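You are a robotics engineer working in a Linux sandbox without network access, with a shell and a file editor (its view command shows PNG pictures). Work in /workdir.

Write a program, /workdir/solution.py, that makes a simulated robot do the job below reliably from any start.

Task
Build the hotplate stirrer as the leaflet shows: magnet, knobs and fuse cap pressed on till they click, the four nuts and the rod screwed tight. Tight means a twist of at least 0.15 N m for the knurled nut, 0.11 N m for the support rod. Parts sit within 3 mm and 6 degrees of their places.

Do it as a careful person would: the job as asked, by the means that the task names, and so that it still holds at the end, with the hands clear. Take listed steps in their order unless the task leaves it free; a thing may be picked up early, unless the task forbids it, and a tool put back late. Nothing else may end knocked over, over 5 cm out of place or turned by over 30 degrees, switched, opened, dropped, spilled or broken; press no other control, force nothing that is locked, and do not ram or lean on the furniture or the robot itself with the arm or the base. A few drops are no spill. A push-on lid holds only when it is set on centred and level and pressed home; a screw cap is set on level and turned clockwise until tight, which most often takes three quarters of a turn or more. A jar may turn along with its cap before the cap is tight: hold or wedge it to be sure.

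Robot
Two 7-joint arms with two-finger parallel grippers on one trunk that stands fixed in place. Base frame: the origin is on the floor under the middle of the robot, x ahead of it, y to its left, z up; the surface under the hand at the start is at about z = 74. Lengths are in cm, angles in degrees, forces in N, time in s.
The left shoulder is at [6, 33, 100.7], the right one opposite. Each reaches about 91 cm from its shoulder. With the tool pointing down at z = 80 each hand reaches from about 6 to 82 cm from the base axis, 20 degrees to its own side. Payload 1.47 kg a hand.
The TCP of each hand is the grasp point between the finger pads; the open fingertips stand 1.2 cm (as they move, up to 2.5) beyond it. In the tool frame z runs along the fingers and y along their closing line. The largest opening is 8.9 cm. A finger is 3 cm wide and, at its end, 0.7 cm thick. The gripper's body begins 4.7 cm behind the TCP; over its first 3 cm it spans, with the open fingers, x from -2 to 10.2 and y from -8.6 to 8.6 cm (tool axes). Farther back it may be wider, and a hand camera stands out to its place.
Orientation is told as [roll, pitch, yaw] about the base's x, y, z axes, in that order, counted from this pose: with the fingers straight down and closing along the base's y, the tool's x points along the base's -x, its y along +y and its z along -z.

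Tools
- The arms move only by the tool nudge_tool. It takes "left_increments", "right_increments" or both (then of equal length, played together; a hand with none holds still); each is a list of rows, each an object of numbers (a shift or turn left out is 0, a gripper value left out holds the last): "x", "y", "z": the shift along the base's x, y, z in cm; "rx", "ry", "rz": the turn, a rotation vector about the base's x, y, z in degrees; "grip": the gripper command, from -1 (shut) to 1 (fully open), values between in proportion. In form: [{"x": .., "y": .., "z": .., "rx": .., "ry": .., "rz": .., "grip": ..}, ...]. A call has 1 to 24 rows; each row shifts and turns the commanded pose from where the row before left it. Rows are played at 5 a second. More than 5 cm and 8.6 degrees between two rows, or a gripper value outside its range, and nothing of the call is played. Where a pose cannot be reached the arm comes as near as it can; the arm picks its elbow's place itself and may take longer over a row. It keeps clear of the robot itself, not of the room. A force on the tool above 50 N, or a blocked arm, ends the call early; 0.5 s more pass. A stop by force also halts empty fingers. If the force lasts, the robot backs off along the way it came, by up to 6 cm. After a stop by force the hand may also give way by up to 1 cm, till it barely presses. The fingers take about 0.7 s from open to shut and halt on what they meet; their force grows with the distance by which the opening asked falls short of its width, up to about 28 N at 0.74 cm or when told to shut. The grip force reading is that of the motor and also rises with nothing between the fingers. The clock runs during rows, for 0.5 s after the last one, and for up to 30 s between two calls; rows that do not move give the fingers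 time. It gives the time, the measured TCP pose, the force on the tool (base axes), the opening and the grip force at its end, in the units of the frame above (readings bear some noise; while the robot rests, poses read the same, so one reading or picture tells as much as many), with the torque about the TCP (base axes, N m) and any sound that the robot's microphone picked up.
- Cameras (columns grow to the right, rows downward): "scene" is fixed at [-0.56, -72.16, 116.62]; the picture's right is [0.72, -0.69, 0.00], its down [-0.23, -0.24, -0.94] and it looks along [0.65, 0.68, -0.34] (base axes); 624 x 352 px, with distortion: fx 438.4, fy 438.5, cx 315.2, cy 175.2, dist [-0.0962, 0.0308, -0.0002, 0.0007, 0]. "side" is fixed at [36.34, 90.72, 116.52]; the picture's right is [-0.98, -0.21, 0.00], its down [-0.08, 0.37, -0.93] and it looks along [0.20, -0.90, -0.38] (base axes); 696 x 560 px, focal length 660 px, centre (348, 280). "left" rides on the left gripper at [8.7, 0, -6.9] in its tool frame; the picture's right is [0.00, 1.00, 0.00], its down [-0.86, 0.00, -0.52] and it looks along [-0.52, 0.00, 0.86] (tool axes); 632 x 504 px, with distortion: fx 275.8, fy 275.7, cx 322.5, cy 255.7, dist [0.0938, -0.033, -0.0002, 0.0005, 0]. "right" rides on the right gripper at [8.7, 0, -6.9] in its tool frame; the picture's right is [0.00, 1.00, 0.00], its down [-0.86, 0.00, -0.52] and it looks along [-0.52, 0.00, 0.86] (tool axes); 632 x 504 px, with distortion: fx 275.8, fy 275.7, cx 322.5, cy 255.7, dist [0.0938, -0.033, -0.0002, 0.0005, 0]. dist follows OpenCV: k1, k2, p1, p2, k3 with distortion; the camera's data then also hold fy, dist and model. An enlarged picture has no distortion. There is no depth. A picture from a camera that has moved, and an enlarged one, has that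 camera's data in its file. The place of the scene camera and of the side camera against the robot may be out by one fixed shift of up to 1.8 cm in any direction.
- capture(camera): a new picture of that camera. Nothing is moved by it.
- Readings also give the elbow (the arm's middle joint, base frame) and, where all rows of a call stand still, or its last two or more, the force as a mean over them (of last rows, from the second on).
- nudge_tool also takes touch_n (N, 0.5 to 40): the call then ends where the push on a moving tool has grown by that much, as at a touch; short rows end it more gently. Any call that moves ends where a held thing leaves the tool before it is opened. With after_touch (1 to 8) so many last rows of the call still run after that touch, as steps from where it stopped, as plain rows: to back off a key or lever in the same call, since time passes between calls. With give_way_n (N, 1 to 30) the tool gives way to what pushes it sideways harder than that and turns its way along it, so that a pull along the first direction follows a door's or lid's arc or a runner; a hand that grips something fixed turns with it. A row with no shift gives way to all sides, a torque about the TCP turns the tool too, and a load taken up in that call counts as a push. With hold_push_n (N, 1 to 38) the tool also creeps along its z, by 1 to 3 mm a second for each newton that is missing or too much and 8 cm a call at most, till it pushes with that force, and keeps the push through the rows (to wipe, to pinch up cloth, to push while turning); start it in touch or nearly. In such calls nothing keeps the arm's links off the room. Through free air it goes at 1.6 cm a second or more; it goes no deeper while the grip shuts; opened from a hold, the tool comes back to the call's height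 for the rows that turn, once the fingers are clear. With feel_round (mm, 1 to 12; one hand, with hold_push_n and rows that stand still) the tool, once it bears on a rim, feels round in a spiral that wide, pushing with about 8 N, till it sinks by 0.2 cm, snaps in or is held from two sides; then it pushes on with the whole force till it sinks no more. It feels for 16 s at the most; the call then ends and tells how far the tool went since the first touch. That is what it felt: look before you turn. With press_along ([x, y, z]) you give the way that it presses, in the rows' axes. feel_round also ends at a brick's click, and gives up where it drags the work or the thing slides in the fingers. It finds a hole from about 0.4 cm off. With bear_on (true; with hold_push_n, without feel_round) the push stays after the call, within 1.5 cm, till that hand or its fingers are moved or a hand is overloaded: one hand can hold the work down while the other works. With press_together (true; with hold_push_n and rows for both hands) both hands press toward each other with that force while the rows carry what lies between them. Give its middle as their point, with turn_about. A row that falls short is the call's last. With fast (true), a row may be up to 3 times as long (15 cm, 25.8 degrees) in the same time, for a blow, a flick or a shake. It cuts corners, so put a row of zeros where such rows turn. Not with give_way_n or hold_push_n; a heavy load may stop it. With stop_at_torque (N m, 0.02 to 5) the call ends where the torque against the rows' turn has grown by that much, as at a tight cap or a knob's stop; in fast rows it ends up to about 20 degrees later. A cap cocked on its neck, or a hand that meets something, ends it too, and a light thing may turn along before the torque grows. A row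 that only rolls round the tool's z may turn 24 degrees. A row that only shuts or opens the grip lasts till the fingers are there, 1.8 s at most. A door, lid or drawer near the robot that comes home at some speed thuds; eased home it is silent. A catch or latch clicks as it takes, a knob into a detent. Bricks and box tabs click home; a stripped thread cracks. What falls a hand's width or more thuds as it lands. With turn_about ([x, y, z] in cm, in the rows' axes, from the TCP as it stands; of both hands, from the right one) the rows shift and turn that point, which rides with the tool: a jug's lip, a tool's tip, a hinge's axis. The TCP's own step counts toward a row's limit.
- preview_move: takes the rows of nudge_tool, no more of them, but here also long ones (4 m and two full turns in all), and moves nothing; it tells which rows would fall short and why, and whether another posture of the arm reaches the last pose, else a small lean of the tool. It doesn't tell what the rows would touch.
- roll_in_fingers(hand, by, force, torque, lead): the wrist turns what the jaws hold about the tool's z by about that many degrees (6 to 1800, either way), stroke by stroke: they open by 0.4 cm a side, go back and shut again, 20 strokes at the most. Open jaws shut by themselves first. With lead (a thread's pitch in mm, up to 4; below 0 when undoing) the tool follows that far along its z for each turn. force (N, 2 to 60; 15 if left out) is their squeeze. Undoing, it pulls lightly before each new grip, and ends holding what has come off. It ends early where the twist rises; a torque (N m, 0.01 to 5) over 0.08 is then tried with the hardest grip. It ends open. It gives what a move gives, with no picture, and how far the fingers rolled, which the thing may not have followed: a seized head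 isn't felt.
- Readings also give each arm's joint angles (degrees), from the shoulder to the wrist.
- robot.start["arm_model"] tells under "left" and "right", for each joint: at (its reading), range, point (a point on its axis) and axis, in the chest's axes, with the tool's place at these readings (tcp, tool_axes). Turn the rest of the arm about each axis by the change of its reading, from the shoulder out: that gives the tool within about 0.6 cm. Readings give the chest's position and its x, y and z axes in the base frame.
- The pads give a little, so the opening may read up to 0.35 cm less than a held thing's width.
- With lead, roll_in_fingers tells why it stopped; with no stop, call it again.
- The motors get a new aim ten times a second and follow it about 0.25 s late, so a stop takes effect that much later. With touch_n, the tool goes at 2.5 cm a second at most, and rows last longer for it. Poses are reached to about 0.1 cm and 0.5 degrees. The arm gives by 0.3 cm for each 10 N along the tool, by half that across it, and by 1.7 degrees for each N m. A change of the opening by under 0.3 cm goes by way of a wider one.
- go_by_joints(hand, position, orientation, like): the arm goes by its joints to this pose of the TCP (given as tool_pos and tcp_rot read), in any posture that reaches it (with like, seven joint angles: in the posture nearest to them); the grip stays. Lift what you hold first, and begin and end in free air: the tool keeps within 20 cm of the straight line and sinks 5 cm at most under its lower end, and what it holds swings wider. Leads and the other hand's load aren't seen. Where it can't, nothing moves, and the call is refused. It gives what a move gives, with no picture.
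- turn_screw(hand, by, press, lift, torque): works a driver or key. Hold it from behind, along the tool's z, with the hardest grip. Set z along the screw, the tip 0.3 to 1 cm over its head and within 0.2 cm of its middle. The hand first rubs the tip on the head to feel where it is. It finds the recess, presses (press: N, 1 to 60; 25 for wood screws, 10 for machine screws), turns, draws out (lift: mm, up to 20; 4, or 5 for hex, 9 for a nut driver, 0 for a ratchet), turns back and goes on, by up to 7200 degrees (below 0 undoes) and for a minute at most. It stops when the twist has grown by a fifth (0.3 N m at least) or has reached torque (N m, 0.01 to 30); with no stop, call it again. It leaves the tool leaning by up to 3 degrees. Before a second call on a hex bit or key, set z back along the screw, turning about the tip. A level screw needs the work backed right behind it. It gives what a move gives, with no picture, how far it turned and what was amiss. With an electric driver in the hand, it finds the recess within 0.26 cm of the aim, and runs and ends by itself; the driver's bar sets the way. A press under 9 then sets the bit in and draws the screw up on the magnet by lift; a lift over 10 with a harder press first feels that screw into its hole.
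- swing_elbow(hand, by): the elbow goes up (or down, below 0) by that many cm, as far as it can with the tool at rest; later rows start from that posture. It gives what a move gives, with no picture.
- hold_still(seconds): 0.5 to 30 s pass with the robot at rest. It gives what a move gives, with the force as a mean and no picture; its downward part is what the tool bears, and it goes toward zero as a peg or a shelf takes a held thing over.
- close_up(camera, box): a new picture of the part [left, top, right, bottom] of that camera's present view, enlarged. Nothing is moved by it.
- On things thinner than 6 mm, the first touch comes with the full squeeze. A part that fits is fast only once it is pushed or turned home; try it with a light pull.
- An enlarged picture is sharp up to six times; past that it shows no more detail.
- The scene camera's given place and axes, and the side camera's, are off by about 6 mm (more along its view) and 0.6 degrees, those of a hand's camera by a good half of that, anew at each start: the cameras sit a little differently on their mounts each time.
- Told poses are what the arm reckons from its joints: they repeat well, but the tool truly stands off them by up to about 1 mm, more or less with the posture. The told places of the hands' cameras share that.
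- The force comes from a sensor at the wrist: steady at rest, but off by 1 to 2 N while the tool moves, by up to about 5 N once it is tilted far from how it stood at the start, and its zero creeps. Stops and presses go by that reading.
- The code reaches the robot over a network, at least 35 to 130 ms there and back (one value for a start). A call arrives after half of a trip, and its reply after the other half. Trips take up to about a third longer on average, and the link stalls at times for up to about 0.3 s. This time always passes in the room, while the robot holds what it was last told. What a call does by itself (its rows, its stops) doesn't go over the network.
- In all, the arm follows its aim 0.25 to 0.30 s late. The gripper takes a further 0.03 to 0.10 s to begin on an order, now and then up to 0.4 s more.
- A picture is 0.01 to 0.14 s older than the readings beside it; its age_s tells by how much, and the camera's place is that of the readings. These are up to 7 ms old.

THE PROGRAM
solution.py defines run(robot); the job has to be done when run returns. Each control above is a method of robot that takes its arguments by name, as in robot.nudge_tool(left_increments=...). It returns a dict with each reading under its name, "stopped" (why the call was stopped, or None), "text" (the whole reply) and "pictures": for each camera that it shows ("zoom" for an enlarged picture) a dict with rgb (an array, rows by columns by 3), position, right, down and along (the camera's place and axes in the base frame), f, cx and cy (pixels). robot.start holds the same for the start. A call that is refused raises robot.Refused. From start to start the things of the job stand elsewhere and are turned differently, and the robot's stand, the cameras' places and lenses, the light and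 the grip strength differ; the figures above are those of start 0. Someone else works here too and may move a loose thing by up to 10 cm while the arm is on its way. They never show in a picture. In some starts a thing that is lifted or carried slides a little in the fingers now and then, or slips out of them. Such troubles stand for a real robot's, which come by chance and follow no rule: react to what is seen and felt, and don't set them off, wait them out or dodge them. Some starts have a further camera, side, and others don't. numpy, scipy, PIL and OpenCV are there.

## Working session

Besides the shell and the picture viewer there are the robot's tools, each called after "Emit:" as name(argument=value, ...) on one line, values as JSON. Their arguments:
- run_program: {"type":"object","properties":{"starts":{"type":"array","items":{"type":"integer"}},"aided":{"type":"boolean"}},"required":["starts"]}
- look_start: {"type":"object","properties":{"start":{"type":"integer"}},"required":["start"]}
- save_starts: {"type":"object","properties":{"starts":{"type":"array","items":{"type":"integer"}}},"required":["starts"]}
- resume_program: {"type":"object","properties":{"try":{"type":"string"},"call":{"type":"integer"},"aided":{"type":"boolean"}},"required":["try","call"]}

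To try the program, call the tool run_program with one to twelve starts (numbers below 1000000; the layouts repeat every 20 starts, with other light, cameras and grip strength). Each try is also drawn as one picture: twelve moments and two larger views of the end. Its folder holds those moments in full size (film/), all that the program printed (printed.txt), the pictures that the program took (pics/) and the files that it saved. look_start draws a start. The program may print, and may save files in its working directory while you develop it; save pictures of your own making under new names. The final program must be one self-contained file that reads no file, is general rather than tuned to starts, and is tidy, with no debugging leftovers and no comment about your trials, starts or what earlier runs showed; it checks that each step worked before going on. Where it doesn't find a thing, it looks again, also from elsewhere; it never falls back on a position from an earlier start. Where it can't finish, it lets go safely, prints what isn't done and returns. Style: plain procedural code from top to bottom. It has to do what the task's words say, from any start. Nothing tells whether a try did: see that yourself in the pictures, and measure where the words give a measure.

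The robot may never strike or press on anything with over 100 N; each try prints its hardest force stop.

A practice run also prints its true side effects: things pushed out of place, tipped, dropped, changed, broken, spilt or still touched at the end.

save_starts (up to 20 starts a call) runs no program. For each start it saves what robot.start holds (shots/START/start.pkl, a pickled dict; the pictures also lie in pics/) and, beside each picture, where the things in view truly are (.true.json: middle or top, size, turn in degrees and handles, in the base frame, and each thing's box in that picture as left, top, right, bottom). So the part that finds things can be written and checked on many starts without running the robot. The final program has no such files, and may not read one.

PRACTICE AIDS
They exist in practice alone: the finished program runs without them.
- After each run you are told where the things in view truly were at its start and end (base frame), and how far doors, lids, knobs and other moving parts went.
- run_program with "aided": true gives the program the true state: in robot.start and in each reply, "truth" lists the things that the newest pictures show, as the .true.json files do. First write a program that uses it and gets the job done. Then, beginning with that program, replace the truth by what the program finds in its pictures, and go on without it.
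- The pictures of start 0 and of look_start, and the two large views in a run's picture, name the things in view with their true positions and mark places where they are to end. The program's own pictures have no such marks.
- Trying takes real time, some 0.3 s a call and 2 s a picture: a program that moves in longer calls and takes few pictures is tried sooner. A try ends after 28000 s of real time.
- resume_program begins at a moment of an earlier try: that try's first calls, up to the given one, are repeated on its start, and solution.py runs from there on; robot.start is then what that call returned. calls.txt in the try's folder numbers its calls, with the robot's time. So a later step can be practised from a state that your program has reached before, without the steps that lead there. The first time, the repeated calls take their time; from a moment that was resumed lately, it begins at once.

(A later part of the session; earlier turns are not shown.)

```bash
cd /workdir; wc -l src/*; cat mk.sh; cat dev_shim.py; cat src/00_head*
```

```text
   11 src/00_head.py
   90 src/10_shapes.py
  267 src/20_fit.py
  242 src/30_find.py
  100 src/40_room.py
  224 src/50_move.py
  159 src/60_plan.py
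  202 src/70_handle.py
  131 src/80_top.py
  238 src/90_job.py
 1664 total
#!/bin/bash
# usage: mk.sh 'python expr of steps' [resume.pkl]   (dev build)   |   mk.sh final
cd /workdir
if [ "$1" = final ]; then cat src/*.py > solution.py; else
{ cat src/*.py dev_shim.py; echo "RESUME = '$2'"; echo "def pick_steps(robot, S):"; echo "    return $1"; } > solution.py; fi
python3 -m py_compile solution.py && python3 -m pyflakes solution.py 2>/dev/null; wc -l solution.py


# ======== development shim (not part of the final program)
import time as _time, pickle as _pickle, os as _os, sys as _sys
np.set_printoptions(precision=2, suppress=True, linewidth=220)
_T0 = _time.time(); _D = dict(calls=0, t=0.0, n=0, log=open('trace.txt', 'w'), truth={})
_NAME = {'housing':'hotplate housing','top':'white top plate','board':'circuit board','panel':'control panel','motor':'stirrer motor','magnet':'ring magnet','red knob':'red knob','blue knob':'blue knob','cap':'fuse cap','spacer':'ceramic spacer','shield':'heat shield','heater':'heater plate','fuse':'fuse'}
def _log(*a):
    print('[%d %.0f %.0f]' % (_D['calls'], _D['t'], _time.time() - _T0), *a, file=_D['log'], flush=True)
class _Robot:
    def __init__(self, robot): self.r = robot; self.start = robot.start; self.Refused = robot.Refused
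    def __getattr__(self, name):
        def call(**kw):
            try: reply = getattr(self.r, name)(**kw)
            except self.r.Refused as e:
                _log('REFUSED', name, e); raise
            _D['calls'] += 1; _D['t'] = reply.get('time_s', _D['t'])
            if 'truth' in reply: _D['truth'] = reply['truth']
            extra = [l[:170] for l in reply['text'].split('\n') if not l.startswith(('left', 'right', 'time', 'chest', 'stopped', 'stops so'))]
            if name != 'close_up':
                hs = [h for h in ('left', 'right') if h + '_increments' in kw or kw.get('hand') == h]
                n = len(kw.get(hs[0] + '_increments', [])) if hs else 0
                opts = {k: (np.round(v, 1).tolist() if isinstance(v, list) else v) for k, v in kw.items() if not k.endswith('increments') and k not in ('press_along', 'like')}
                _log('   .', name[:5], n, opts or '', *['%s %s %s F%s T%s w%.2f/%.0f q%s' % (h[0], reply[h + '_tool_pos'], reply[h + '_tcp_rot'], reply.get(h + '_mean force', reply[h + '_ft_force']), reply[h + '_torque'], reply[h + '_width'], reply[h + '_finger_force'], [round(q) for q in reply[h + '_joint angles']]) for h in hs], (reply['stopped'] or '')[:90], extra or '')
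            return reply
        return call
def _pp(kind, pose):
    return '%s yaw %.1f tilt %.1f' % (middle_of(kind, pose), heading(pose[:3, 0]), tilt_of(pose))
def _kind(shape): return next((k for k, s in SHAPES.items() if s is shape), None)
def _draw(view, shape, pose):
    im = (255 * (view['rgb'] / 255.) ** .7).astype(np.uint8)
    P, N, _ = visible_edges(view, shape, pose)
    if len(P) >= 3:
        off, cl = nearest_edges(view, P, N, shape['rough']); px, sc = project(view, P)
        for p, o, c, s in zip(px, off, cl, sc):
            cv2.circle(im, tuple(int(v) for v in np.round(p * 8)), 11, (0, 255, 0) if c > .5 and abs(o) < 1.3 * max(shape['rough'], .8 / s) else (255, 0, 255), -1, cv2.LINE_AA, 3)
    return cv2.resize(im, (474, 378), interpolation=cv2.INTER_AREA)
def _report(tag, views, kind, guess, pose, support, extra=None):
    _D['n'] += 1
    tr = [t for t in _D['truth'] if t['name'] == _NAME.get(kind)]
    tr = min(tr, key=lambda t: gap(t['centre'], middle_of(kind, pose))) if tr else None
    _log(tag, '#%d' % _D['n'], kind, _pp(kind, pose), 'support %.2f' % support, 'moved', middle_of(kind, pose) - guess, ('TRUE %s %.0f T%.0f' % (tr['centre'], wrapped(tr['yaw'] + 90), tr['tilt'])) if tr else '')
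    _os.makedirs('fits', exist_ok=True)
    cv2.imwrite('fits/%03d_%s_%s.jpg' % (_D['n'], tag, kind.replace(' ', '')), np.hstack([_draw(v, SHAPES[kind], pose) for v in views])[..., ::-1])
    slim = [dict({k: v[k] for k in ('camera', 'f', 'centre', 'hidden_by', 'tool')}, png=cv2.imencode('.jpg', v['rgb'], [cv2.IMWRITE_JPEG_QUALITY, 96])[1]) for v in views]
    _pickle.dump(dict(tag=tag, kind=kind, views=slim, guess=guess, pose=pose, support=support, truth=tr, extra=extra), open('fits/%03d.pkl' % _D['n'], 'wb'))
_fit, _measure = fit, measure
def fit(views, shape, guess, slack, reach=0.3, axes=np.eye(3)):
    pose, support = _fit(views, shape, guess, slack, reach, axes); who = _sys._getframe(1).f_code.co_name
    if who in ('check_hold', 'track_housing', 'seen_home', 'lower_plate'):
        _report(who, views, _kind(shape), middle_of(_kind(shape), guess), pose, support, (guess, slack, reach, axes))
    return pose, support
def measure(views, kind, middle, span, ways=None):
    pose, support = _measure(views, kind, middle, span, ways)
    if _sys._getframe(1).f_code.co_name == 'inspect': _report('inspect', views, kind, middle, pose, support)
    return pose, support
def _wrap(name, after=None):
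    inner = globals()[name]
    def outer(job, *a, **k):
        t0 = _time.process_time()
        if not after: _log(name, *[x['kind'] if isinstance(x, dict) and 'kind' in x else x for x in a if isinstance(x, (str, tuple)) or (isinstance(x, dict) and 'kind' in x)])
        try: out = inner(job, *a, **k)
        except Exception as e:
            if name in ('build_in', 'set_housing', 'recover'): _log('TROUBLE in', name, repr(e))
            raise
        if after: _log(name, after(job, out, *a), 'cpu %.1f' % (_time.process_time() - t0))
        return out
    globals()[name] = outer
for _n in ('pick', 'lift', 'put_in', 'set_down', 'let_go', 'screw_down', 'press_home', 'recover', 'build_in', 'set_housing', 'carry_top', 'ease', 'set_aside'): _wrap(_n)
_wrap('plan', lambda job, m, *a: m and '%s cost %.1f lean %.0f drop %.2f take %s w%.0f put %s w%.0f' % (m['hand'], m['cost'], 180 - tilt_of(m['grasp']['pose']), m['grasp']['drop'], m['take'][:3, 3], winding(job, m['hand'], m['take']), m['put'][:3, 3], winding(job, m['hand'], m['put'])))
_wrap('survey', lambda job, out: ' '.join('%s(%.0f,%.0f)' % (t['kind'], *t['pose'][:2, 3]) for t in job['things'] if 'seat' not in t) + ' calibrated %s' % job['calibrated'])
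_wrap('housing_place', lambda job, out: out[:2, 3] - things_of(job, 'housing')[0]['pose'][:2, 3])
_wrap('free_windings', lambda job, out, *a: out)
_wrap('plate_way', lambda job, out, *a: ' '.join('%s %s z%s x%s' % (h, o[:3, 3], o[:3, 2], o[:3, 0]) for h, o in out[1].items()))
_persevere, _new_job, _run = persevere, new_job, run
def persevere(job, step):
    _pickle.dump({k: v for k, v in job.items() if k != 'robot'}, open('job_%03d_%s.pkl' % (_D['calls'], step[0].replace(' ', '')), 'wb'))
    _persevere(job, step)
    _log('DONE', step[0])
def new_job(robot):
    if not RESUME: return _new_job(robot)
    job = _pickle.load(open(RESUME, 'rb')); job['robot'] = robot; note(job, robot.start); return job
def run(robot):
    global STEPS
    STEPS = pick_steps(robot, STEPS)
    try: _run(_Robot(robot))
    finally: print('robot time %.0f, real %.0f, cpu %.0f, calls %d' % (_D['t'], _time.time() - _T0, _time.process_time(), _D['calls']))
"""Builds the hotplate stirrer from its leaflet, guided by the two hand cameras and the wrist force.

Lengths are in cm and angles in degrees. A pose is a 4 x 4 matrix in the base frame.
"""
import re
from itertools import product

import cv2
import numpy as np
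from scipy.spatial.transform import Rotation
```

```bash
cd /workdir; cat src/50_move*
```

```text
# ---------------------------------------------------------------- moving and looking

def note(job, reply):
    """Keeps the readings of a reply, and whether the last click heard was one that holds."""
    job['read'].update({name: value for name, value in reply.items() if name.startswith(('left_', 'right_'))})
    for sound in re.findall(r'snap|pop', ' '.join(line for line in reply['text'].split('\n') if line.startswith('heard'))):
        job['clicked'] = sound == 'snap'
    return reply


def tool_of(job, hand):
    axes = Rotation.from_euler('xyz', job['read'][hand + '_tcp_rot'], degrees=True).as_matrix() @ DOWN
    return pose_of(job['read'][hand + '_tool_pos'], axes)


def width_of(job, hand):
    return float(np.clip(job['read'][hand + '_width'], 0, 8.88))


def grip_row(width):
    return {'grip': float(np.clip(width / 4.44 - 1, -1, 1))}


def held_by(job, hand):
    return job['held'] if job['held'] and job['held']['hand'] == hand else None


def play(job, hand, rows, **options):
    """Plays any number of rows. Tells whether they were stopped, and raises where a carried thing is lost."""
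    held = held_by(job, hand)
    for done in range(0, len(rows), 24):
        reply = note(job, job['robot'].nudge_tool(**{hand + '_increments': rows[done:done + 24]}, **options))
        if held:
            held['thing']['pose'] = tool_of(job, hand) @ held['pose']
            if width_of(job, hand) < held['width'] - 0.3 or 'left the tool' in (reply['stopped'] or ''):
                job['held'] = None
                raise RuntimeError(f"the {held['thing']['kind']} has left the fingers")
        if reply['stopped']:
            return True
    return False


def rows_along(poses):
    steps = [np.r_[b[:3, 3] - a[:3, 3], turn_vector(b[:3, :3] @ a[:3, :3].T)] for a, b in zip(poses, poses[1:])]
    return [dict(zip(('x', 'y', 'z', 'rx', 'ry', 'rz'), map(float, step))) for step in steps]


def between(start, goal, step, angle=8.0, roll=None):
    """The poses on the straight way to a goal. The tool rolls about its z by the amount nearest to the given one."""
    swing = np.cross(start[:3, 2], goal[:3, 2])
    swing = swing / (np.linalg.norm(swing) + 1e-9) * np.degrees(np.arccos(np.clip(start[:3, 2] @ goal[:3, 2], -1, 1)))
    least = heading((turn(swing) @ start[:3, :3]).T @ goal[:3, 0])
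    roll = least if roll is None else roll + wrapped(least - roll)
    shift = goal[:3, 3] - start[:3, 3]
    count = int(max(1, np.ceil(np.linalg.norm(shift) / step), np.ceil(np.hypot(roll, np.linalg.norm(swing)) / angle)))
    return [pose_of(start[:3, 3] + share * shift, turn(share * swing) @ start[:3, :3] @ turn([0, 0, share * roll]))
            for share in np.arange(1, count + 1) / count]


def move_to(job, hand, goal, step=2.0, angle=6.0, **options):
    start = tool_of(job, hand)
    return play(job, hand, rows_along([start] + between(start, goal, step, angle)), **options)


def shift_by(job, hand, shift, step=2.0, **options):
    count = int(np.clip(np.ceil(np.linalg.norm(shift) / step), 1, 24))
    return play(job, hand, [dict(zip('xyz', map(float, np.array(shift) / count)))] * count, **options)


def settle(job, hand, goal, point=(0, 0, 0)):
    """Brings the tool to a pose, and a point of its frame above all, as nearly as the arm can."""
    for _ in range(3):
        tool = tool_of(job, hand)
        if np.linalg.norm(carry(tool, point) - carry(goal, point)) < 0.06 and off_by(tool, goal) < 0.13:
            break
        move_to(job, hand, goal)


def within_reach(job, hand, tool):
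    """A pose, drawn in toward the shoulder as far as the arm's length asks."""
    for _ in range(3):
        inward = (job['shoulder'][hand] - wrist_of(job, hand, tool)) * [1, 1, 0]
        lack = np.linalg.norm(job['shoulder'][hand] - wrist_of(job, hand, tool)) - ARM_LENGTH + 0.8
        tool = shifted(tool, max(lack, 0) * inward / np.linalg.norm(inward))
    return tool


def off_by(pose, goal):
    """How far a pose is off its goal; a degree counts as 2 mm."""
    return np.linalg.norm(pose[:3, 3] - goal[:3, 3]) + 0.2 * np.linalg.norm(turn_vector(pose[:3, :3] @ goal[:3, :3].T))


def wound_now(job, hand):
    """The hand's present winding. It lies beyond 0 or 360 where the elbow is swung to make up for it."""
    last_joint = job['read'][hand + '_joint angles'][6] + 180
    return last_joint + wrapped(winding(job, hand, tool_of(job, hand)) - last_joint)


def route(job, hand, goal, width, roll):
    """The legs of a free way to a pose: straight, or else up and across, and then down, at the lowest clear height."""
    start, held = tool_of(job, hand), held_by(job, hand)
    points = np.vstack([hand_points(opening) for opening in {width_of(job, hand), width}])
    if held:
        load = surface(SHAPES[held['thing']['kind']], 1.0, 0.2)
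        points = np.vstack([points, np.column_stack([carry(held['pose'], load[:, :3]), load[:, 3]])])
    things = all_but(job, held and held['thing'])
    for height in [0] + list(np.arange(max(start[2, 3], goal[2, 3]), 116, 2.5)):
        up, over = [shifted(end, [0, 0, max(0, height - end[2, 3])]) for end in (start, goal)]
        across = [within_reach(job, hand, pose) for pose in between(up, over, 3.0, 7.5, roll)]
        if all(arm_room(job, hand, pose, points, things).min() > 1.0 for pose in across[:None if height else -1]):
            break
    rise = [within_reach(job, hand, pose) for pose in between(start, up, 3.0)] if up[2, 3] > start[2, 3] else []
    if over[2, 3] <= goal[2, 3]:
        return [rise + rise[-1:] + across + [goal]]
    return [rise + rise[-1:] + across, [within_reach(job, hand, pose) for pose in between(over, goal, 2.5)] + [goal]]


def follow(job, hand, poses, width=None):
    """Moves through some poses. Tells whether the tool got to the last one."""
    rows = rows_along([tool_of(job, hand)] + poses)
    if width is not None:
        rows[min(2, len(rows) - 1)].update(grip_row(width))
    if play(job, hand, rows):
        raise RuntimeError(f'the {hand} arm met something')
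    return off_by(tool_of(job, hand), poses[-1]) < 1.0


def cramped(job, hand):
    """Whether the shoulder has turned over, or the elbow has sunk to one side."""
    joints = job['read'][hand + '_joint angles']
    inward = -SIDE[hand] * heading(tool_of(job, hand)[:3, 3] - job['shoulder'][hand])
    return abs(joints[0] - inward) > 80 or abs(joints[4]) > 80


def rest_pose(job, hand, outward=25.0, wound=100.0, height=104.0):
    place = job['shoulder'][hand] * [1, 1, 0] + 56 * direction(SIDE[hand] * outward) + [0, 0, height]
    return pointing_down(job, hand, place, wound)


def ease(job, hand, goal):
    """Rises over all things, and swings the arm into its plain posture, elbow on top, on the way to a goal."""
    held, tool = held_by(job, hand), tool_of(job, hand)
    tops = [carry(thing['pose'], [0, 0, BOUNDS[thing['kind']][5]])[2] for thing in all_but(job, held and held['thing'])
            if thing['kind'] in COUNTS]
    height = max([96] + tops) + 8 if not held else max(104, max(tops) + 6 + np.linalg.norm(held['pose'][:3, 3]))
    if tool[2, 3] < height - 1:
        follow(job, hand, [within_reach(job, hand, pose) for pose in between(tool, shifted(tool, [0, 0, height - tool[2, 3]]), 3.0)])
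    outward, wound = SIDE[hand] * heading(goal[:3, 3] - job['shoulder'][hand]), np.clip(winding(job, hand, goal), 15, 345)
    pose = rest_pose(job, hand, outward, wound, height)
    orientation = Rotation.from_matrix(pose[:3, :3] @ DOWN).as_euler('xyz', degrees=True)
    like = [float(angle) for angle in (-outward, 20, 0, 85, 0, 75, wound - 180)]
    note(job, job['robot'].go_by_joints(hand=hand, position=pose[:3, 3].tolist(), orientation=orientation.tolist(), like=like))


def travel(job, hand, goal, width=None):
    """Goes to a pose through free air, and sets the opening on the way."""
    for again in (False, True):
        if again or cramped(job, hand):
            ease(job, hand, goal)
        roll = SIDE[hand] * (wound_now(job, hand) - winding(job, hand, goal))
        legs = route(job, hand, goal, width or width_of(job, hand), roll)
        if all(follow(job, hand, leg, width) and (again or not cramped(job, hand)) for leg in legs):
            return
    raise RuntimeError(f'the {hand} arm did not get to {goal[:3, 3].round()}')


def park(job, hand):
    goal = rest_pose(job, hand, wound=np.clip(wound_now(job, hand), 30, 330))
    if gap(tool_of(job, hand)[:3, 3], goal[:3, 3]) > 3:
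        travel(job, hand, goal)


def take_turn(job, hand):
    """Gets the other hand out of this one's way."""
    job['hand'] = 'left' if hand == 'right' else 'right'
    park(job, job['hand'])
    job['hand'] = hand


def look(job, hand, middle=None, radius=None, subject=None):
    """A view from a hand's camera: all of it, or enlarged round a point. It knows what may hide the subject."""
    lens = job['lens'][hand]
    size = np.array(lens['rgb'].shape[1::-1], float)
    centre, half = size / 2, size / 2
    if middle is not None:
        seen = local(tool_of(job, hand) @ job['camera'][hand] @ job['camera_error'][hand], middle)
        flat = seen[:2] / max(seen[2], 1.0)
        half = half * np.clip(2 * lens['f'] * radius / max(seen[2], 1.0) / size[1], 1 / 6, 1)
        centre = np.clip(lens['f'] * flat * (1 + lens['dist'][0] * min(flat @ flat, 1)) + [lens['cx'], lens['cy']], half, size - half)
    box = np.clip(np.r_[centre - half, centre + half].round(), 0, np.r_[size, size])
    picture = note(job, job['robot'].close_up(camera=hand, box=[int(edge) for edge in box]))['pictures']['zoom']
    view = make_view(picture, job['camera_error'][hand])
    view['tool'] = make_view(picture)['camera'] @ np.linalg.inv(job['camera'][hand])
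    own = dict(blocks=finger_shape(width_of(job, hand))['blocks'] + HAND_BLOCKS[:2])
    near = [thing for thing in all_but(job, subject) if middle is None or gap(thing['pose'][:3, 3], middle) < radius + 16]
    view['hidden_by'] = [(own, view['tool'])] + [(SHAPES[thing['kind']], thing['pose']) for thing in near
                                                 if not thing['kind'].endswith('mat')]
    return view


def viewpoints(job, hand, thing, distance):
    """Two free tool poses from which the hand's camera sees a thing well, and from different sides."""
    middle = middle_of(thing['kind'], thing['pose'])
    bounds = BOUNDS[thing['kind']]
    marks = carry(thing['pose'], [[0.7 * x, 0.7 * y, 0.3 + 0.6 * z] for x in bounds[:2] for y in bounds[2:4] for z in bounds[4:]])
    others = [other for other in all_but(job, thing) if gap(other['pose'][:3, 3], middle) < 22 and other['pose'][2, 3] < middle[2] + 9]
    options = []
    for lean, back, wound in product((0, 25, 50), (0, 7, 14), range(20 + 10 * (job['setbacks'] % 3), 341, 30)):
        tool = pointing_down(job, hand, middle, wound, lean) @ pose_of([0, 0, -distance - back])
        if spare_reach(job, hand, tool) > 2:
            eye = (tool @ job['camera'][hand])[:3, 3]
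            hidden = np.any([behind(SHAPES[other['kind']], other['pose'], marks, eye, 0.1) for other in others] or [[False]], 0)
            options.append((lean / 30 + back / 7 + 4 * hidden.mean(), wound, eye, tool))
    points, chosen = hand_points(width_of(job, hand)), []
    last_wound, last_eye = wound_now(job, hand), np.zeros(3)
    for _ in range(2):
        for _, wound, eye, tool in sorted(options, key=lambda option: option[0] + abs(option[1] - last_wound) / 200):
            if np.linalg.norm(eye - last_eye) > 7 and arm_room(job, hand, tool, points, job['things']).min() > 1.2:
                chosen.append(tool)
                last_wound, last_eye = wound, eye
                break
    return chosen
```

```bash
cd /workdir; cat src/70_handle*
```

```text
# ---------------------------------------------------------------- surveying

# How many there are of each kind, in the order in which they are told apart best.
COUNTS = {'housing': 1, 'top': 1, 'shield': 1, 'heater': 1, 'rod': 1, 'fuse': 1, 'board': 1, 'panel': 1, 'magnet': 1,
          'motor': 1, 'red knob': 1, 'blue knob': 1, 'nut': 4, 'cap': 1, 'spacer': 4}

# Two rounds of lookouts for the left hand, mirrored for the right: x, y, z, lean and winding.
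LOOKOUTS = [[(38, 23, 104, 0, 15), (60, 23, 104, 0, 15), (60, 23, 104, 25, 15)],
            [(48, 44, 102, 0, 15), (76, 33, 101, 35, 15), (44, 6, 102, 0, 40), (68, 12, 104, 25, 170)]]


def calibrate(job, hand):
    """Finds how a hand's camera sits on its mount, from the open fingers in its picture."""
    view = make_view(job['robot'].close_up(camera=hand, box=[130, 270, 510, 504])['pictures']['zoom'])
    error, support = camera_error(dict(view, camera=job['camera'][hand]), width_of(job, hand))
    if support > job['calibrated'][hand]:
        job['camera_error'][hand], job['calibrated'][hand] = error, support


def survey(job):
    """Looks over the table with both hands, from new places each time, and lists the things that are not known yet."""
    rounds = job['surveys']
    job['surveys'] += 1
    views = []
    for hand in SIDE:
        take_turn(job, hand)
        own = []
        for x, y, z, lean, wound in LOOKOUTS[rounds % 2]:
            aside = 5 * direction(100 * rounds) * (rounds > 1)
            travel(job, hand, within_reach(job, hand, pointing_down(job, hand, [x, y * SIDE[hand], z] + aside, wound, lean)), 8.88)
            if job['calibrated'][hand] < 0.6:
                calibrate(job, hand)
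            own.append(look(job, hand))
        tint = job['tint'].setdefault(hand, table_tint(own))
        for view in own:
            sort_colours(view, tint)
            view['hidden_by'] = view['hidden_by'][:1]
        views += own
    if not things_of(job, 'plates mat') or not things_of(job, 'parts mat'):
        job['chart'] = chart_of(views)
        job['things'] += [thing for thing in find_furniture(views, job['chart']) if not things_of(job, thing['kind'])]
    for kind, count in COUNTS.items():
        missing = count - len(things_of(job, kind))
        if missing > 0:
            found = [(merit - 0.4 * sum(gap(pose[:3, 3], place) < 2 for place in job['mistaken']), pose)
                     for merit, pose in sightings(views, kind, job['things'])]
            job['things'] += [dict(kind=kind, pose=pose) for pose in best_of(found, missing)]


def set_pose(job, thing, pose):
    """Notes where a thing is. What is built into the housing moves with it."""
    thing['pose'] = pose
    for other in job['things']:
        if thing['kind'] == 'housing' and 'seat' in other:
            other['pose'] = pose @ other['seat']


def plain_face(view, pose):
    """Whether the middle of the top plate's face is evenly light in a view, as it is if the plate is really there."""
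    pixels = project(view, carry(pose, [[x, y, BOUNDS['top'][5]] for x in range(-4, 5) for y in range(-4, 5)]))[0]
    dark, light = np.percentile(sample(view['lab'], pixels[None])[0, :, 0], [20, 80])
    return dark > max(40, 0.8 * light)


def inspect(job, thing):
    """Measures a thing from near by, from two sides. Forgets it, and tells so, if it is not there."""
    kind = thing['kind']
    middle, radius = middle_of(kind, thing['pose']), np.linalg.norm(BOUNDS[kind][1::2] * [1, 1, 0.5])
    distance = float(np.clip(9 + radius, 11, 18))
    hands = sorted(SIDE, key=lambda hand: max(60, gap(middle, job['shoulder'][hand])) + 3 * (hand != job['hand']))
    hand, tools = next(((hand, tools) for hand in hands if len(tools := viewpoints(job, hand, thing, distance)) == 2), (None, ()))
    views = []
    for tool in tools:
        take_turn(job, hand)
        travel(job, hand, tool)
        views.append(look(job, hand, middle, radius + 2.5, thing))
    pose, support = measure(views, kind, middle, 2.0) if views else (None, 0)
    if support > 0.5 and pose[2, 3] > TABLE - 1 and (kind != 'top' or plain_face(views[0], pose)):
        for level in (TABLE, TABLE + MAT):
            if tilt_of(pose) < 0.5 and abs(pose[2, 3] - level) < 0.29:
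                pose = fit(views, SHAPES[kind], shifted(pose, [0, 0, level - pose[2, 3]]), [0.3, 0.3, 0.001, 0.01, 0.01, 2], 0.2)[0]
        set_pose(job, thing, pose)
        return True
    job['things'] = all_but(job, thing)
    job['mistaken'].append(middle)
    return False


def fetch(job, kind):
    """A loose thing of a kind, freshly measured; the one last handled comes first."""
    for searches in range(5):
        if searches:
            survey(job)
        loose = [thing for thing in things_of(job, kind) if 'seat' not in thing]
        for thing in sorted(loose, key=lambda thing: (not thing.get('handled'), thing['pose'][0, 3])):
            if inspect(job, thing):
                return thing
    raise LookupError(f'no {kind} was found')


def track_housing(job, hand):
    """Measures the housing anew from where the hand is."""
    housing = things_of(job, 'housing')[0]
    view = look(job, hand, subject=housing)
    pose, support = fit([view], SHAPES['housing'], housing['pose'], [0.3, 0.3, 0.03, 0.05, 0.05, 1.5], 0.3)
    if support < 0.4:
        job['housing_astray'] = True
        raise RuntimeError('the housing is not where it was')
    set_pose(job, housing, pose)


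# ---------------------------------------------------------------- handling

def pick(job, thing, move):
    """Shuts the fingers on a thing, as a planned move says."""
    hand, take, grasp = move['hand'], move['take'], move['grasp']
    take_turn(job, hand)
    job['trying'] = (hand, take)
    travel(job, hand, take @ pose_of([0, 0, -3.5]), grasp['opening'])
    settle(job, hand, take @ pose_of([0, 0, -3.5]))
    thing['handled'] = True
    touched = move_to(job, hand, take, 0.35, touch_n=4)
    if touched and off_by(tool_of(job, hand), take) < 1.0:
        play(job, hand, [grip_row(grasp['width'] + 0.3)])
        touched = move_to(job, hand, take, 0.2, touch_n=4)
    if touched:
        raise RuntimeError(f"the fingers met something at the {thing['kind']}")
    settle(job, hand, take)
    play(job, hand, [grip_row(0)])
    if not -0.45 < width_of(job, hand) - grasp['width'] < 0.25 or width_of(job, hand) < 0.02:
        raise RuntimeError(f"the fingers missed the {thing['kind']}")
    job['held'] = dict(hand=hand, thing=thing, pose=np.linalg.inv(grasp['pose']), width=width_of(job, hand), origin=take)
    job['trying'] = (hand, move['put'])


def lift(job):
    held = job['held']
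    if shift_by(job, held['hand'], [0, 0, 2.0], 0.4, touch_n=9):
        let_go(job)
        raise RuntimeError(f"the {held['thing']['kind']} is caught")


def let_go(job):
    """Opens the fingers a little and draws them back."""
    hand = job['hand']
    kind = job['held']['thing']['kind'] if job['held'] else None
    job['held'] = None
    play(job, hand, [grip_row(width_of(job, hand) + (1.5 if kind in ('shield', 'housing') else LOOSE))])
    move_to(job, hand, within_reach(job, hand, tool_of(job, hand) @ pose_of([0, 0, -6.5 if kind == 'rod' else -4])), 1.0)


def set_down(job, put):
    """Lowers the held thing till the tool is at a pose, or till it touches, and lets go."""
    hand = job['hand']
    travel(job, hand, shifted(put, [0, 0, 2.0]))
    settle(job, hand, shifted(put, [0, 0, 2.0]))
    shift_by(job, hand, [0, 0, -2.05], 0.15, touch_n=3)
    let_go(job)


def set_aside(job, thing, hands, shunned=()):
    """Stands a thing upright on a free place, where one of the hands can take it from above."""
    move = plan(job, thing, free_places(job, thing, hands, list(shunned)), 55, True)
    if move is None:
        raise RuntimeError(f"the {thing['kind']} cannot be taken where it is")
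    pick(job, thing, move)
    lift(job)
    set_down(job, move['put'])
    thing['set_aside'] = True


def check_hold(job):
    """Measures how the held thing sits in the fingers."""
    held = job['held']
    kind, tool = held['thing']['kind'], tool_of(job, held['hand'])
    shape, guess = SHAPES[kind], tool @ held['pose']
    view = look(job, held['hand'], middle_of(kind, guess), np.linalg.norm(BOUNDS[kind][1::2] * [1, 1, 0.5]) + 1.5, held['thing'])
    swivel = 3.0 if kind in SYMMETRY else 1.0 if kind == 'rod' else 0.2
    pose, support = fit([view], shape, guess, [0.15, 0.05, 0.04, swivel, swivel, swivel], 0.7 if kind == 'shield' else 0.2, tool[:3, :3])
    slid = [(tool @ pose_of([x, 0, z + 2], turn([0, swing, 0])) @ pose_of([0, 0, -2]) @ held['pose'])
            for x, z, swing in product((-0.3, 0, 0.3), (0, 0.3, 0.6, 1.0), (-14, -7, 0, 7, 14))]
    for guess in best_of(scan(view, shape, slid, 0.1, 0.1), 3) if support < 0.65 else ():
        other, other_support = fit([view], shape, guess, [0.3, 0.05, 0.3, swivel, 6, swivel], 0.2, tool[:3, :3])
        if other_support > support + 0.12:
            pose, support = other, other_support
    if support < 0.35:
        raise RuntimeError(f'the {kind} is not seen in the fingers')
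    held['thing']['pose'], held['pose'] = pose, np.linalg.inv(tool) @ pose


def recover(job):
    """After a setback: puts back what is held, or else draws the hand back."""
    job['setbacks'] += 1
    if job['trying']:
        job['failed'].append(job['trying'])
    job['trying'] = None
    if job['held']:
        set_down(job, job['held']['origin'])
    else:
        let_go(job)
```

```bash
cd /workdir; cat src/90_job*
```

```text
# ---------------------------------------------------------------- the job

# The steps in the leaflet's order. Each has a kind, the x, y and z of its foot in the housing once it is home,
# the z at which it first meets its seat, and the force with which it is pushed there.
STEPS = [('fuse', 11.31, -5, 5.8, 8.0, 4), ('board', -9.0, 0, 3.6, 4.5, 6), ('motor', 2.11, 0, 1.4, 2.3, 8),
         ('cap', 11.31, -5, 7.5, 9.0, 16), ('panel', -8.9, 0, 5.8, 7.4, 5), ('magnet', 2.11, 0, 4.6, 5.55, 12),
         ('red knob', -9.6, 4.62, 6.2, 7.4, 16), ('blue knob', -9.6, -4.62, 6.2, 7.4, 16),
         ('shield', 2.11, 0, 5.8, 9.33, 4), *[('spacer', x, y, 5.95, 9.33, 4) for x, y in STUDS],
         ('heater', 2.11, 0, 7.95, 9.33, 6), *[('nut', x, y, 8.3, 9.33, 4) for x, y in STUDS],
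         ('top', 2.11, 0, 7.45, 9.33, 4), ('rod', 11.31, 5, 6.0, 7.1, 4)]
CLICKING = ('cap', 'magnet', 'red knob', 'blue knob')
# For what is screwed: the z at which its thread begins, the pitch, and the twist with which it is tightened.
THREADS = {'nut': (8.95, 0.1, 0.21), 'rod': (6.8, 0.125, 0.15)}


def new_job(robot):
    start = robot.start
    job = dict(robot=robot, read={}, things=[], hand='left', held=None, trying=None, clicked=False, housing_astray=True,
               setbacks=0, surveys=0, drags=0, failed=[], mistaken=[], tint={})
    note(job, start)
    job['shoulder'] = {hand: np.array(start['chest position']) + [6, 33 * side, 0] for hand, side in SIDE.items()}
    job['lens'] = {hand: start['pictures'][hand] for hand in SIDE}
    job['camera'] = {hand: np.linalg.inv(tool_of(job, hand)) @ make_view(job['lens'][hand])['camera'] for hand in SIDE}
    job['camera_error'] = {hand: np.eye(4) for hand in SIDE}
    job['calibrated'] = {hand: 0.0 for hand in SIDE}
    return job


def seat_of(job, step, z=None):
    return things_of(job, 'housing')[0]['pose'] @ pose_of([step[1], step[2], step[3] if z is None else z])


def squared_up(kind, pose, seat):
    """A seat's pose, turned as nearly like a thing's pose as the thing's symmetry allows."""
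    own = heading(pose[:3, 0] + np.cross(pose[:3, 1], [0, 0, 1]))
    return flat_pose(*seat[:3, 3], own + (wrapped(heading(seat[:3, 0]) - own, SYMMETRY[kind]) if kind in SYMMETRY else 0))


def is_at(kind, pose, seat, above=0.25):
    """Whether a thing stands square on a seat, or at most some way above it."""
    turned = np.linalg.norm(turn_vector(squared_up(kind, pose, seat)[:3, :3] @ pose[:3, :3].T))
    return gap(pose[:3, 3], seat[:3, 3]) < 0.5 and -0.4 < pose[2, 3] - seat[2, 3] < above and turned < 5


def set_housing(job):
    """Drags the housing by its divider to where the arms reach all its seats. Tells whether it stands there."""
    housing = fetch(job, 'housing')
    job['housing_astray'] = False
    place = housing_place(job)
    if gap(place[:3, 3], housing['pose'][:3, 3]) < 0.9 + 0.5 * job['drags']:
        return True
    for thing in in_the_way(job, place):
        if inspect(job, thing):
            set_aside(job, thing, ['right'], [dict(housing, pose=place)])
    move = plan(job, housing, [(0, place)], 35, False)
    if move is None:
        raise RuntimeError('the housing cannot be taken')
    pick(job, housing, move)
    shift = place[:3, 3] - housing['pose'][:3, 3]
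    shift_by(job, move['hand'], shift * (1 + 0.6 / np.linalg.norm(shift)), 0.6, touch_n=30)
    let_go(job)
    job['drags'] += 1
    return False


def put_in(job, step, put):
    """Brings the held thing over its seat, lowers it and pushes it as deep as it goes without turning."""
    kind, _, _, foot, rim, push = step
    held, hand = job['held'], job['hand']
    foot = THREADS[kind][0] if kind in THREADS else foot
    rise = max(rim, 5.0) + 1.2 - foot
    travel(job, hand, shifted(put, [0, 0, rise]))
    for _ in range(3):
        check_hold(job)
        track_housing(job, hand)
        seat = squared_up(kind, held['thing']['pose'], seat_of(job, step, foot))
        put = seat @ np.linalg.inv(held['pose'])
        settle(job, hand, shifted(put, [0, 0, rise]), held['pose'][:3, 3])
        if not move_to(job, hand, shifted(put, [0, 0, rim - foot + 0.5]), 0.4, touch_n=4):
            settle(job, hand, shifted(put, [0, 0, rim - foot + 0.5]), held['pose'][:3, 3])
            shift_by(job, hand, [0, 0, foot - rim - 0.75], 0.12, touch_n=2.5)
        margin = min(0.3, 0.6 * (rim - foot))
        feel = dict(feel_round=3) if held['thing']['pose'][2, 3] > seat[2, 3] + margin else {}
        play(job, hand, [{}] * 5, hold_push_n=push, press_along=[0, 0, -1], **feel)
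        if held['thing']['pose'][2, 3] < seat[2, 3] + margin or (kind in CLICKING and job['clicked']):
            return
        shift_by(job, hand, [0, 0, seat[2, 3] + rise - held['thing']['pose'][2, 3]], 0.5, touch_n=9)
    raise RuntimeError(f'the {kind} does not go into its seat')


def press_home(job, step):
    """Presses on a thing with shut fingers till it clicks."""
    kind = step[0]
    top = seat_of(job, step, step[3] + BOUNDS[kind][5] + tip_reach(0))
    options = [(0, pose @ pose_of([0, 0, 0], DOWN)) for pose in like_poses('cap', top)]
    for hand in sorted(SIDE, key=lambda hand: hand != job['hand']):
        tool = best_tool(job, hand, options, 100, hand_points(0), [thing for thing in job['things'] if thing['kind'] != kind], 9)[1]
        if tool is not None:
            take_turn(job, hand)
            travel(job, hand, shifted(tool, [0, 0, 2]), 0)
            shift_by(job, hand, [0, 0, -2.3], 0.12, touch_n=3)
            for force in (15, 28):
                if not job['clicked']:
                    play(job, hand, [{}] * 6, hold_push_n=force)
            shift_by(job, hand, [0, 0, 4], 1.0)
            return
    raise RuntimeError(f'no hand reaches the {kind}')


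def free_windings(job, hand, point, width, things):
    """The two ends of the widest sweep that a hand pointing down at a point has room for, in clockwise order."""
    runs, points = [[]], hand_points(width)
    for wound in range(15, 340, 9):
        if arm_room(job, hand, pointing_down(job, hand, point, wound), points, things).min() > 0:
            runs[-1].append(wound)
        else:
            runs.append([])
    sweep = max(runs, key=len)
    if len(sweep) < 6:
        raise RuntimeError('there is no room to turn the hand')
    return (sweep[-1], sweep[0])[::SIDE[hand]]


def screw_down(job, step):
    """Turns the held thing clockwise, stroke by stroke, till it is tight."""
    kind, hand, held = step[0], job['hand'], job['held']
    _, pitch, tight = THREADS[kind]
    width, foot = held['width'], held['thing']['pose'][:3, 3].copy()
    point = foot + [0, 0, tool_of(job, hand)[2, 3] - foot[2]]
    lowest = seat_of(job, step)[2, 3] + point[2] - foot[2]
    start, end = free_windings(job, hand, np.r_[point[:2], lowest + 0.1], width + LOOSE, all_but(job, held['thing']))
    sweep_left = lambda: SIDE[hand] * (wound_now(job, hand) - end)
    if kind == 'rod':
        tool = tool_of(job, hand)
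        stroke = [pose_of(foot, turn([0, 0, -angle])) @ shifted(tool, -foot - [0, 0, pitch * angle / 360])
                  for angle in np.arange(0, max(9, sweep_left()), 8)]
        play(job, hand, rows_along(stroke), stop_at_torque=0.08)
    job['held'], turned, stiff = None, 0, False
    while turned < 4000:
        point[2] = max(lowest, foot[2] - pitch * turned / 360 + np.linalg.norm(held['pose'][:3, 3]))
        play(job, hand, [grip_row(width + LOOSE)])
        back = abs(start - end) - sweep_left()
        if sweep_left() < 60:
            count = int(np.ceil(back / 24))
            play(job, hand, [dict(rz=back / count)] * count)
        settle(job, hand, pointing_down(job, hand, point, wound_now(job, hand)))
        play(job, hand, [grip_row(0 if stiff else width - 0.4)])
        if width_of(job, hand) < width - 0.25:
            raise RuntimeError(f'the {kind} has come off its thread')
        before = sweep_left()
        if stiff and play(job, hand, [dict(rz=-2.0)] * 24, stop_at_torque=tight):
            return let_go(job)
        count = int(np.ceil(before / 24))
        stiff = not stiff and play(job, hand, [dict(rz=-before / count, z=-pitch * before / count / 360)] * count, stop_at_torque=0.08)
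        turned += max(20, before - sweep_left())
    raise RuntimeError(f'the {kind} does not get tight')


def seen_home(job, thing, step):
    """Whether a thing sits in its seat, as seen from where the hand is or else from two sides."""
    kind = thing['kind']
    seat = squared_up(kind, thing['pose'], seat_of(job, step))
    thing['pose'] = seat
    view = look(job, job['hand'], middle_of(kind, seat), np.linalg.norm(BOUNDS[kind][1::2] * [1, 1, 0.5]) + 1.5, thing)
    pose, support = fit([view], SHAPES[kind], seat, [0.05, 0.05, 0.4, 1, 1, 1], 0.25)
    if support > 0.5 and is_at(kind, pose, seat) and (kind != 'top' or plain_face(view, pose)):
        return True
    return inspect(job, thing) and is_at(kind, thing['pose'], seat)


def build_in(job, step):
    """One go at a step. Tells whether the step is done."""
    kind = step[0]
    thing = fetch(job, kind)
    seat = seat_of(job, step, THREADS[kind][0] if kind in THREADS else None)
    started = is_at(kind, thing['pose'], seat_of(job, step), 0.9 if kind in THREADS else 0.25)
    job['clicked'] = job['clicked'] and started
    if kind == 'top':
        carry_top(job, thing, seat)
    elif kind in THREADS or not started:
        upright = kind in (*CLICKING, *THREADS, 'shield', 'heater')
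        move = plan(job, thing, [(0, pose) for pose in like_poses(kind, seat) if pose[2, 2] > 0], 0 if upright else 35, False)
        if move is None and kind in ON_MAT:
            raise RuntimeError(f'no hand can bring the {kind} to its seat')
        if move is None or (move['cost'] > 6 and not thing.get('set_aside') and kind not in ON_MAT):
            set_aside(job, thing, [hand for hand in SIDE if reach_over(job, hand, seat[:3, 3] + [0, 0, 5]) > 1.5] or SIDE)
            return False
        pick(job, thing, move)
        if not started:
            lift(job)
            put_in(job, step, move['put'])
        screw_down(job, step) if kind in THREADS else let_go(job)
    job['trying'] = None
    if not seen_home(job, thing, step):
        raise RuntimeError(f'the {kind} is not in its seat')
    if kind in CLICKING and not job['clicked']:
        press_home(job, step)
    thing['seat'] = np.linalg.inv(things_of(job, 'housing')[0]['pose']) @ squared_up(kind, thing['pose'], seat_of(job, step))
    job['clicked'] = False
    return True


def persevere(job, step):
    """Goes at a step, with the housing in place, till it is done or has failed too often."""
    failures = (RuntimeError, job['robot'].Refused)
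    troubled = False
    for _ in range(12):
        try:
            if troubled:
                recover(job)
            troubled = False
            if job['housing_astray']:
                job['housing_astray'] = not set_housing(job)
            elif build_in(job, step):
                return
        except failures as trouble:
            print('setback:', trouble)
            troubled = True
    raise LookupError(f'the {step[0]} could not be built in')


def run(robot):
    job = new_job(robot)
    for done, step in enumerate(STEPS):
        try:
            persevere(job, step)
        except LookupError as trouble:
            print(f'Stopped: {trouble}. Not done:', ', '.join(step[0] for step in STEPS[done:]))
            break
    for hand in SIDE:
        try:
            if held_by(job, hand):
                recover(job)
            park(job, hand)
        except (RuntimeError, robot.Refused) as trouble:
            print(f'The {hand} hand is not clear:', trouble)
```

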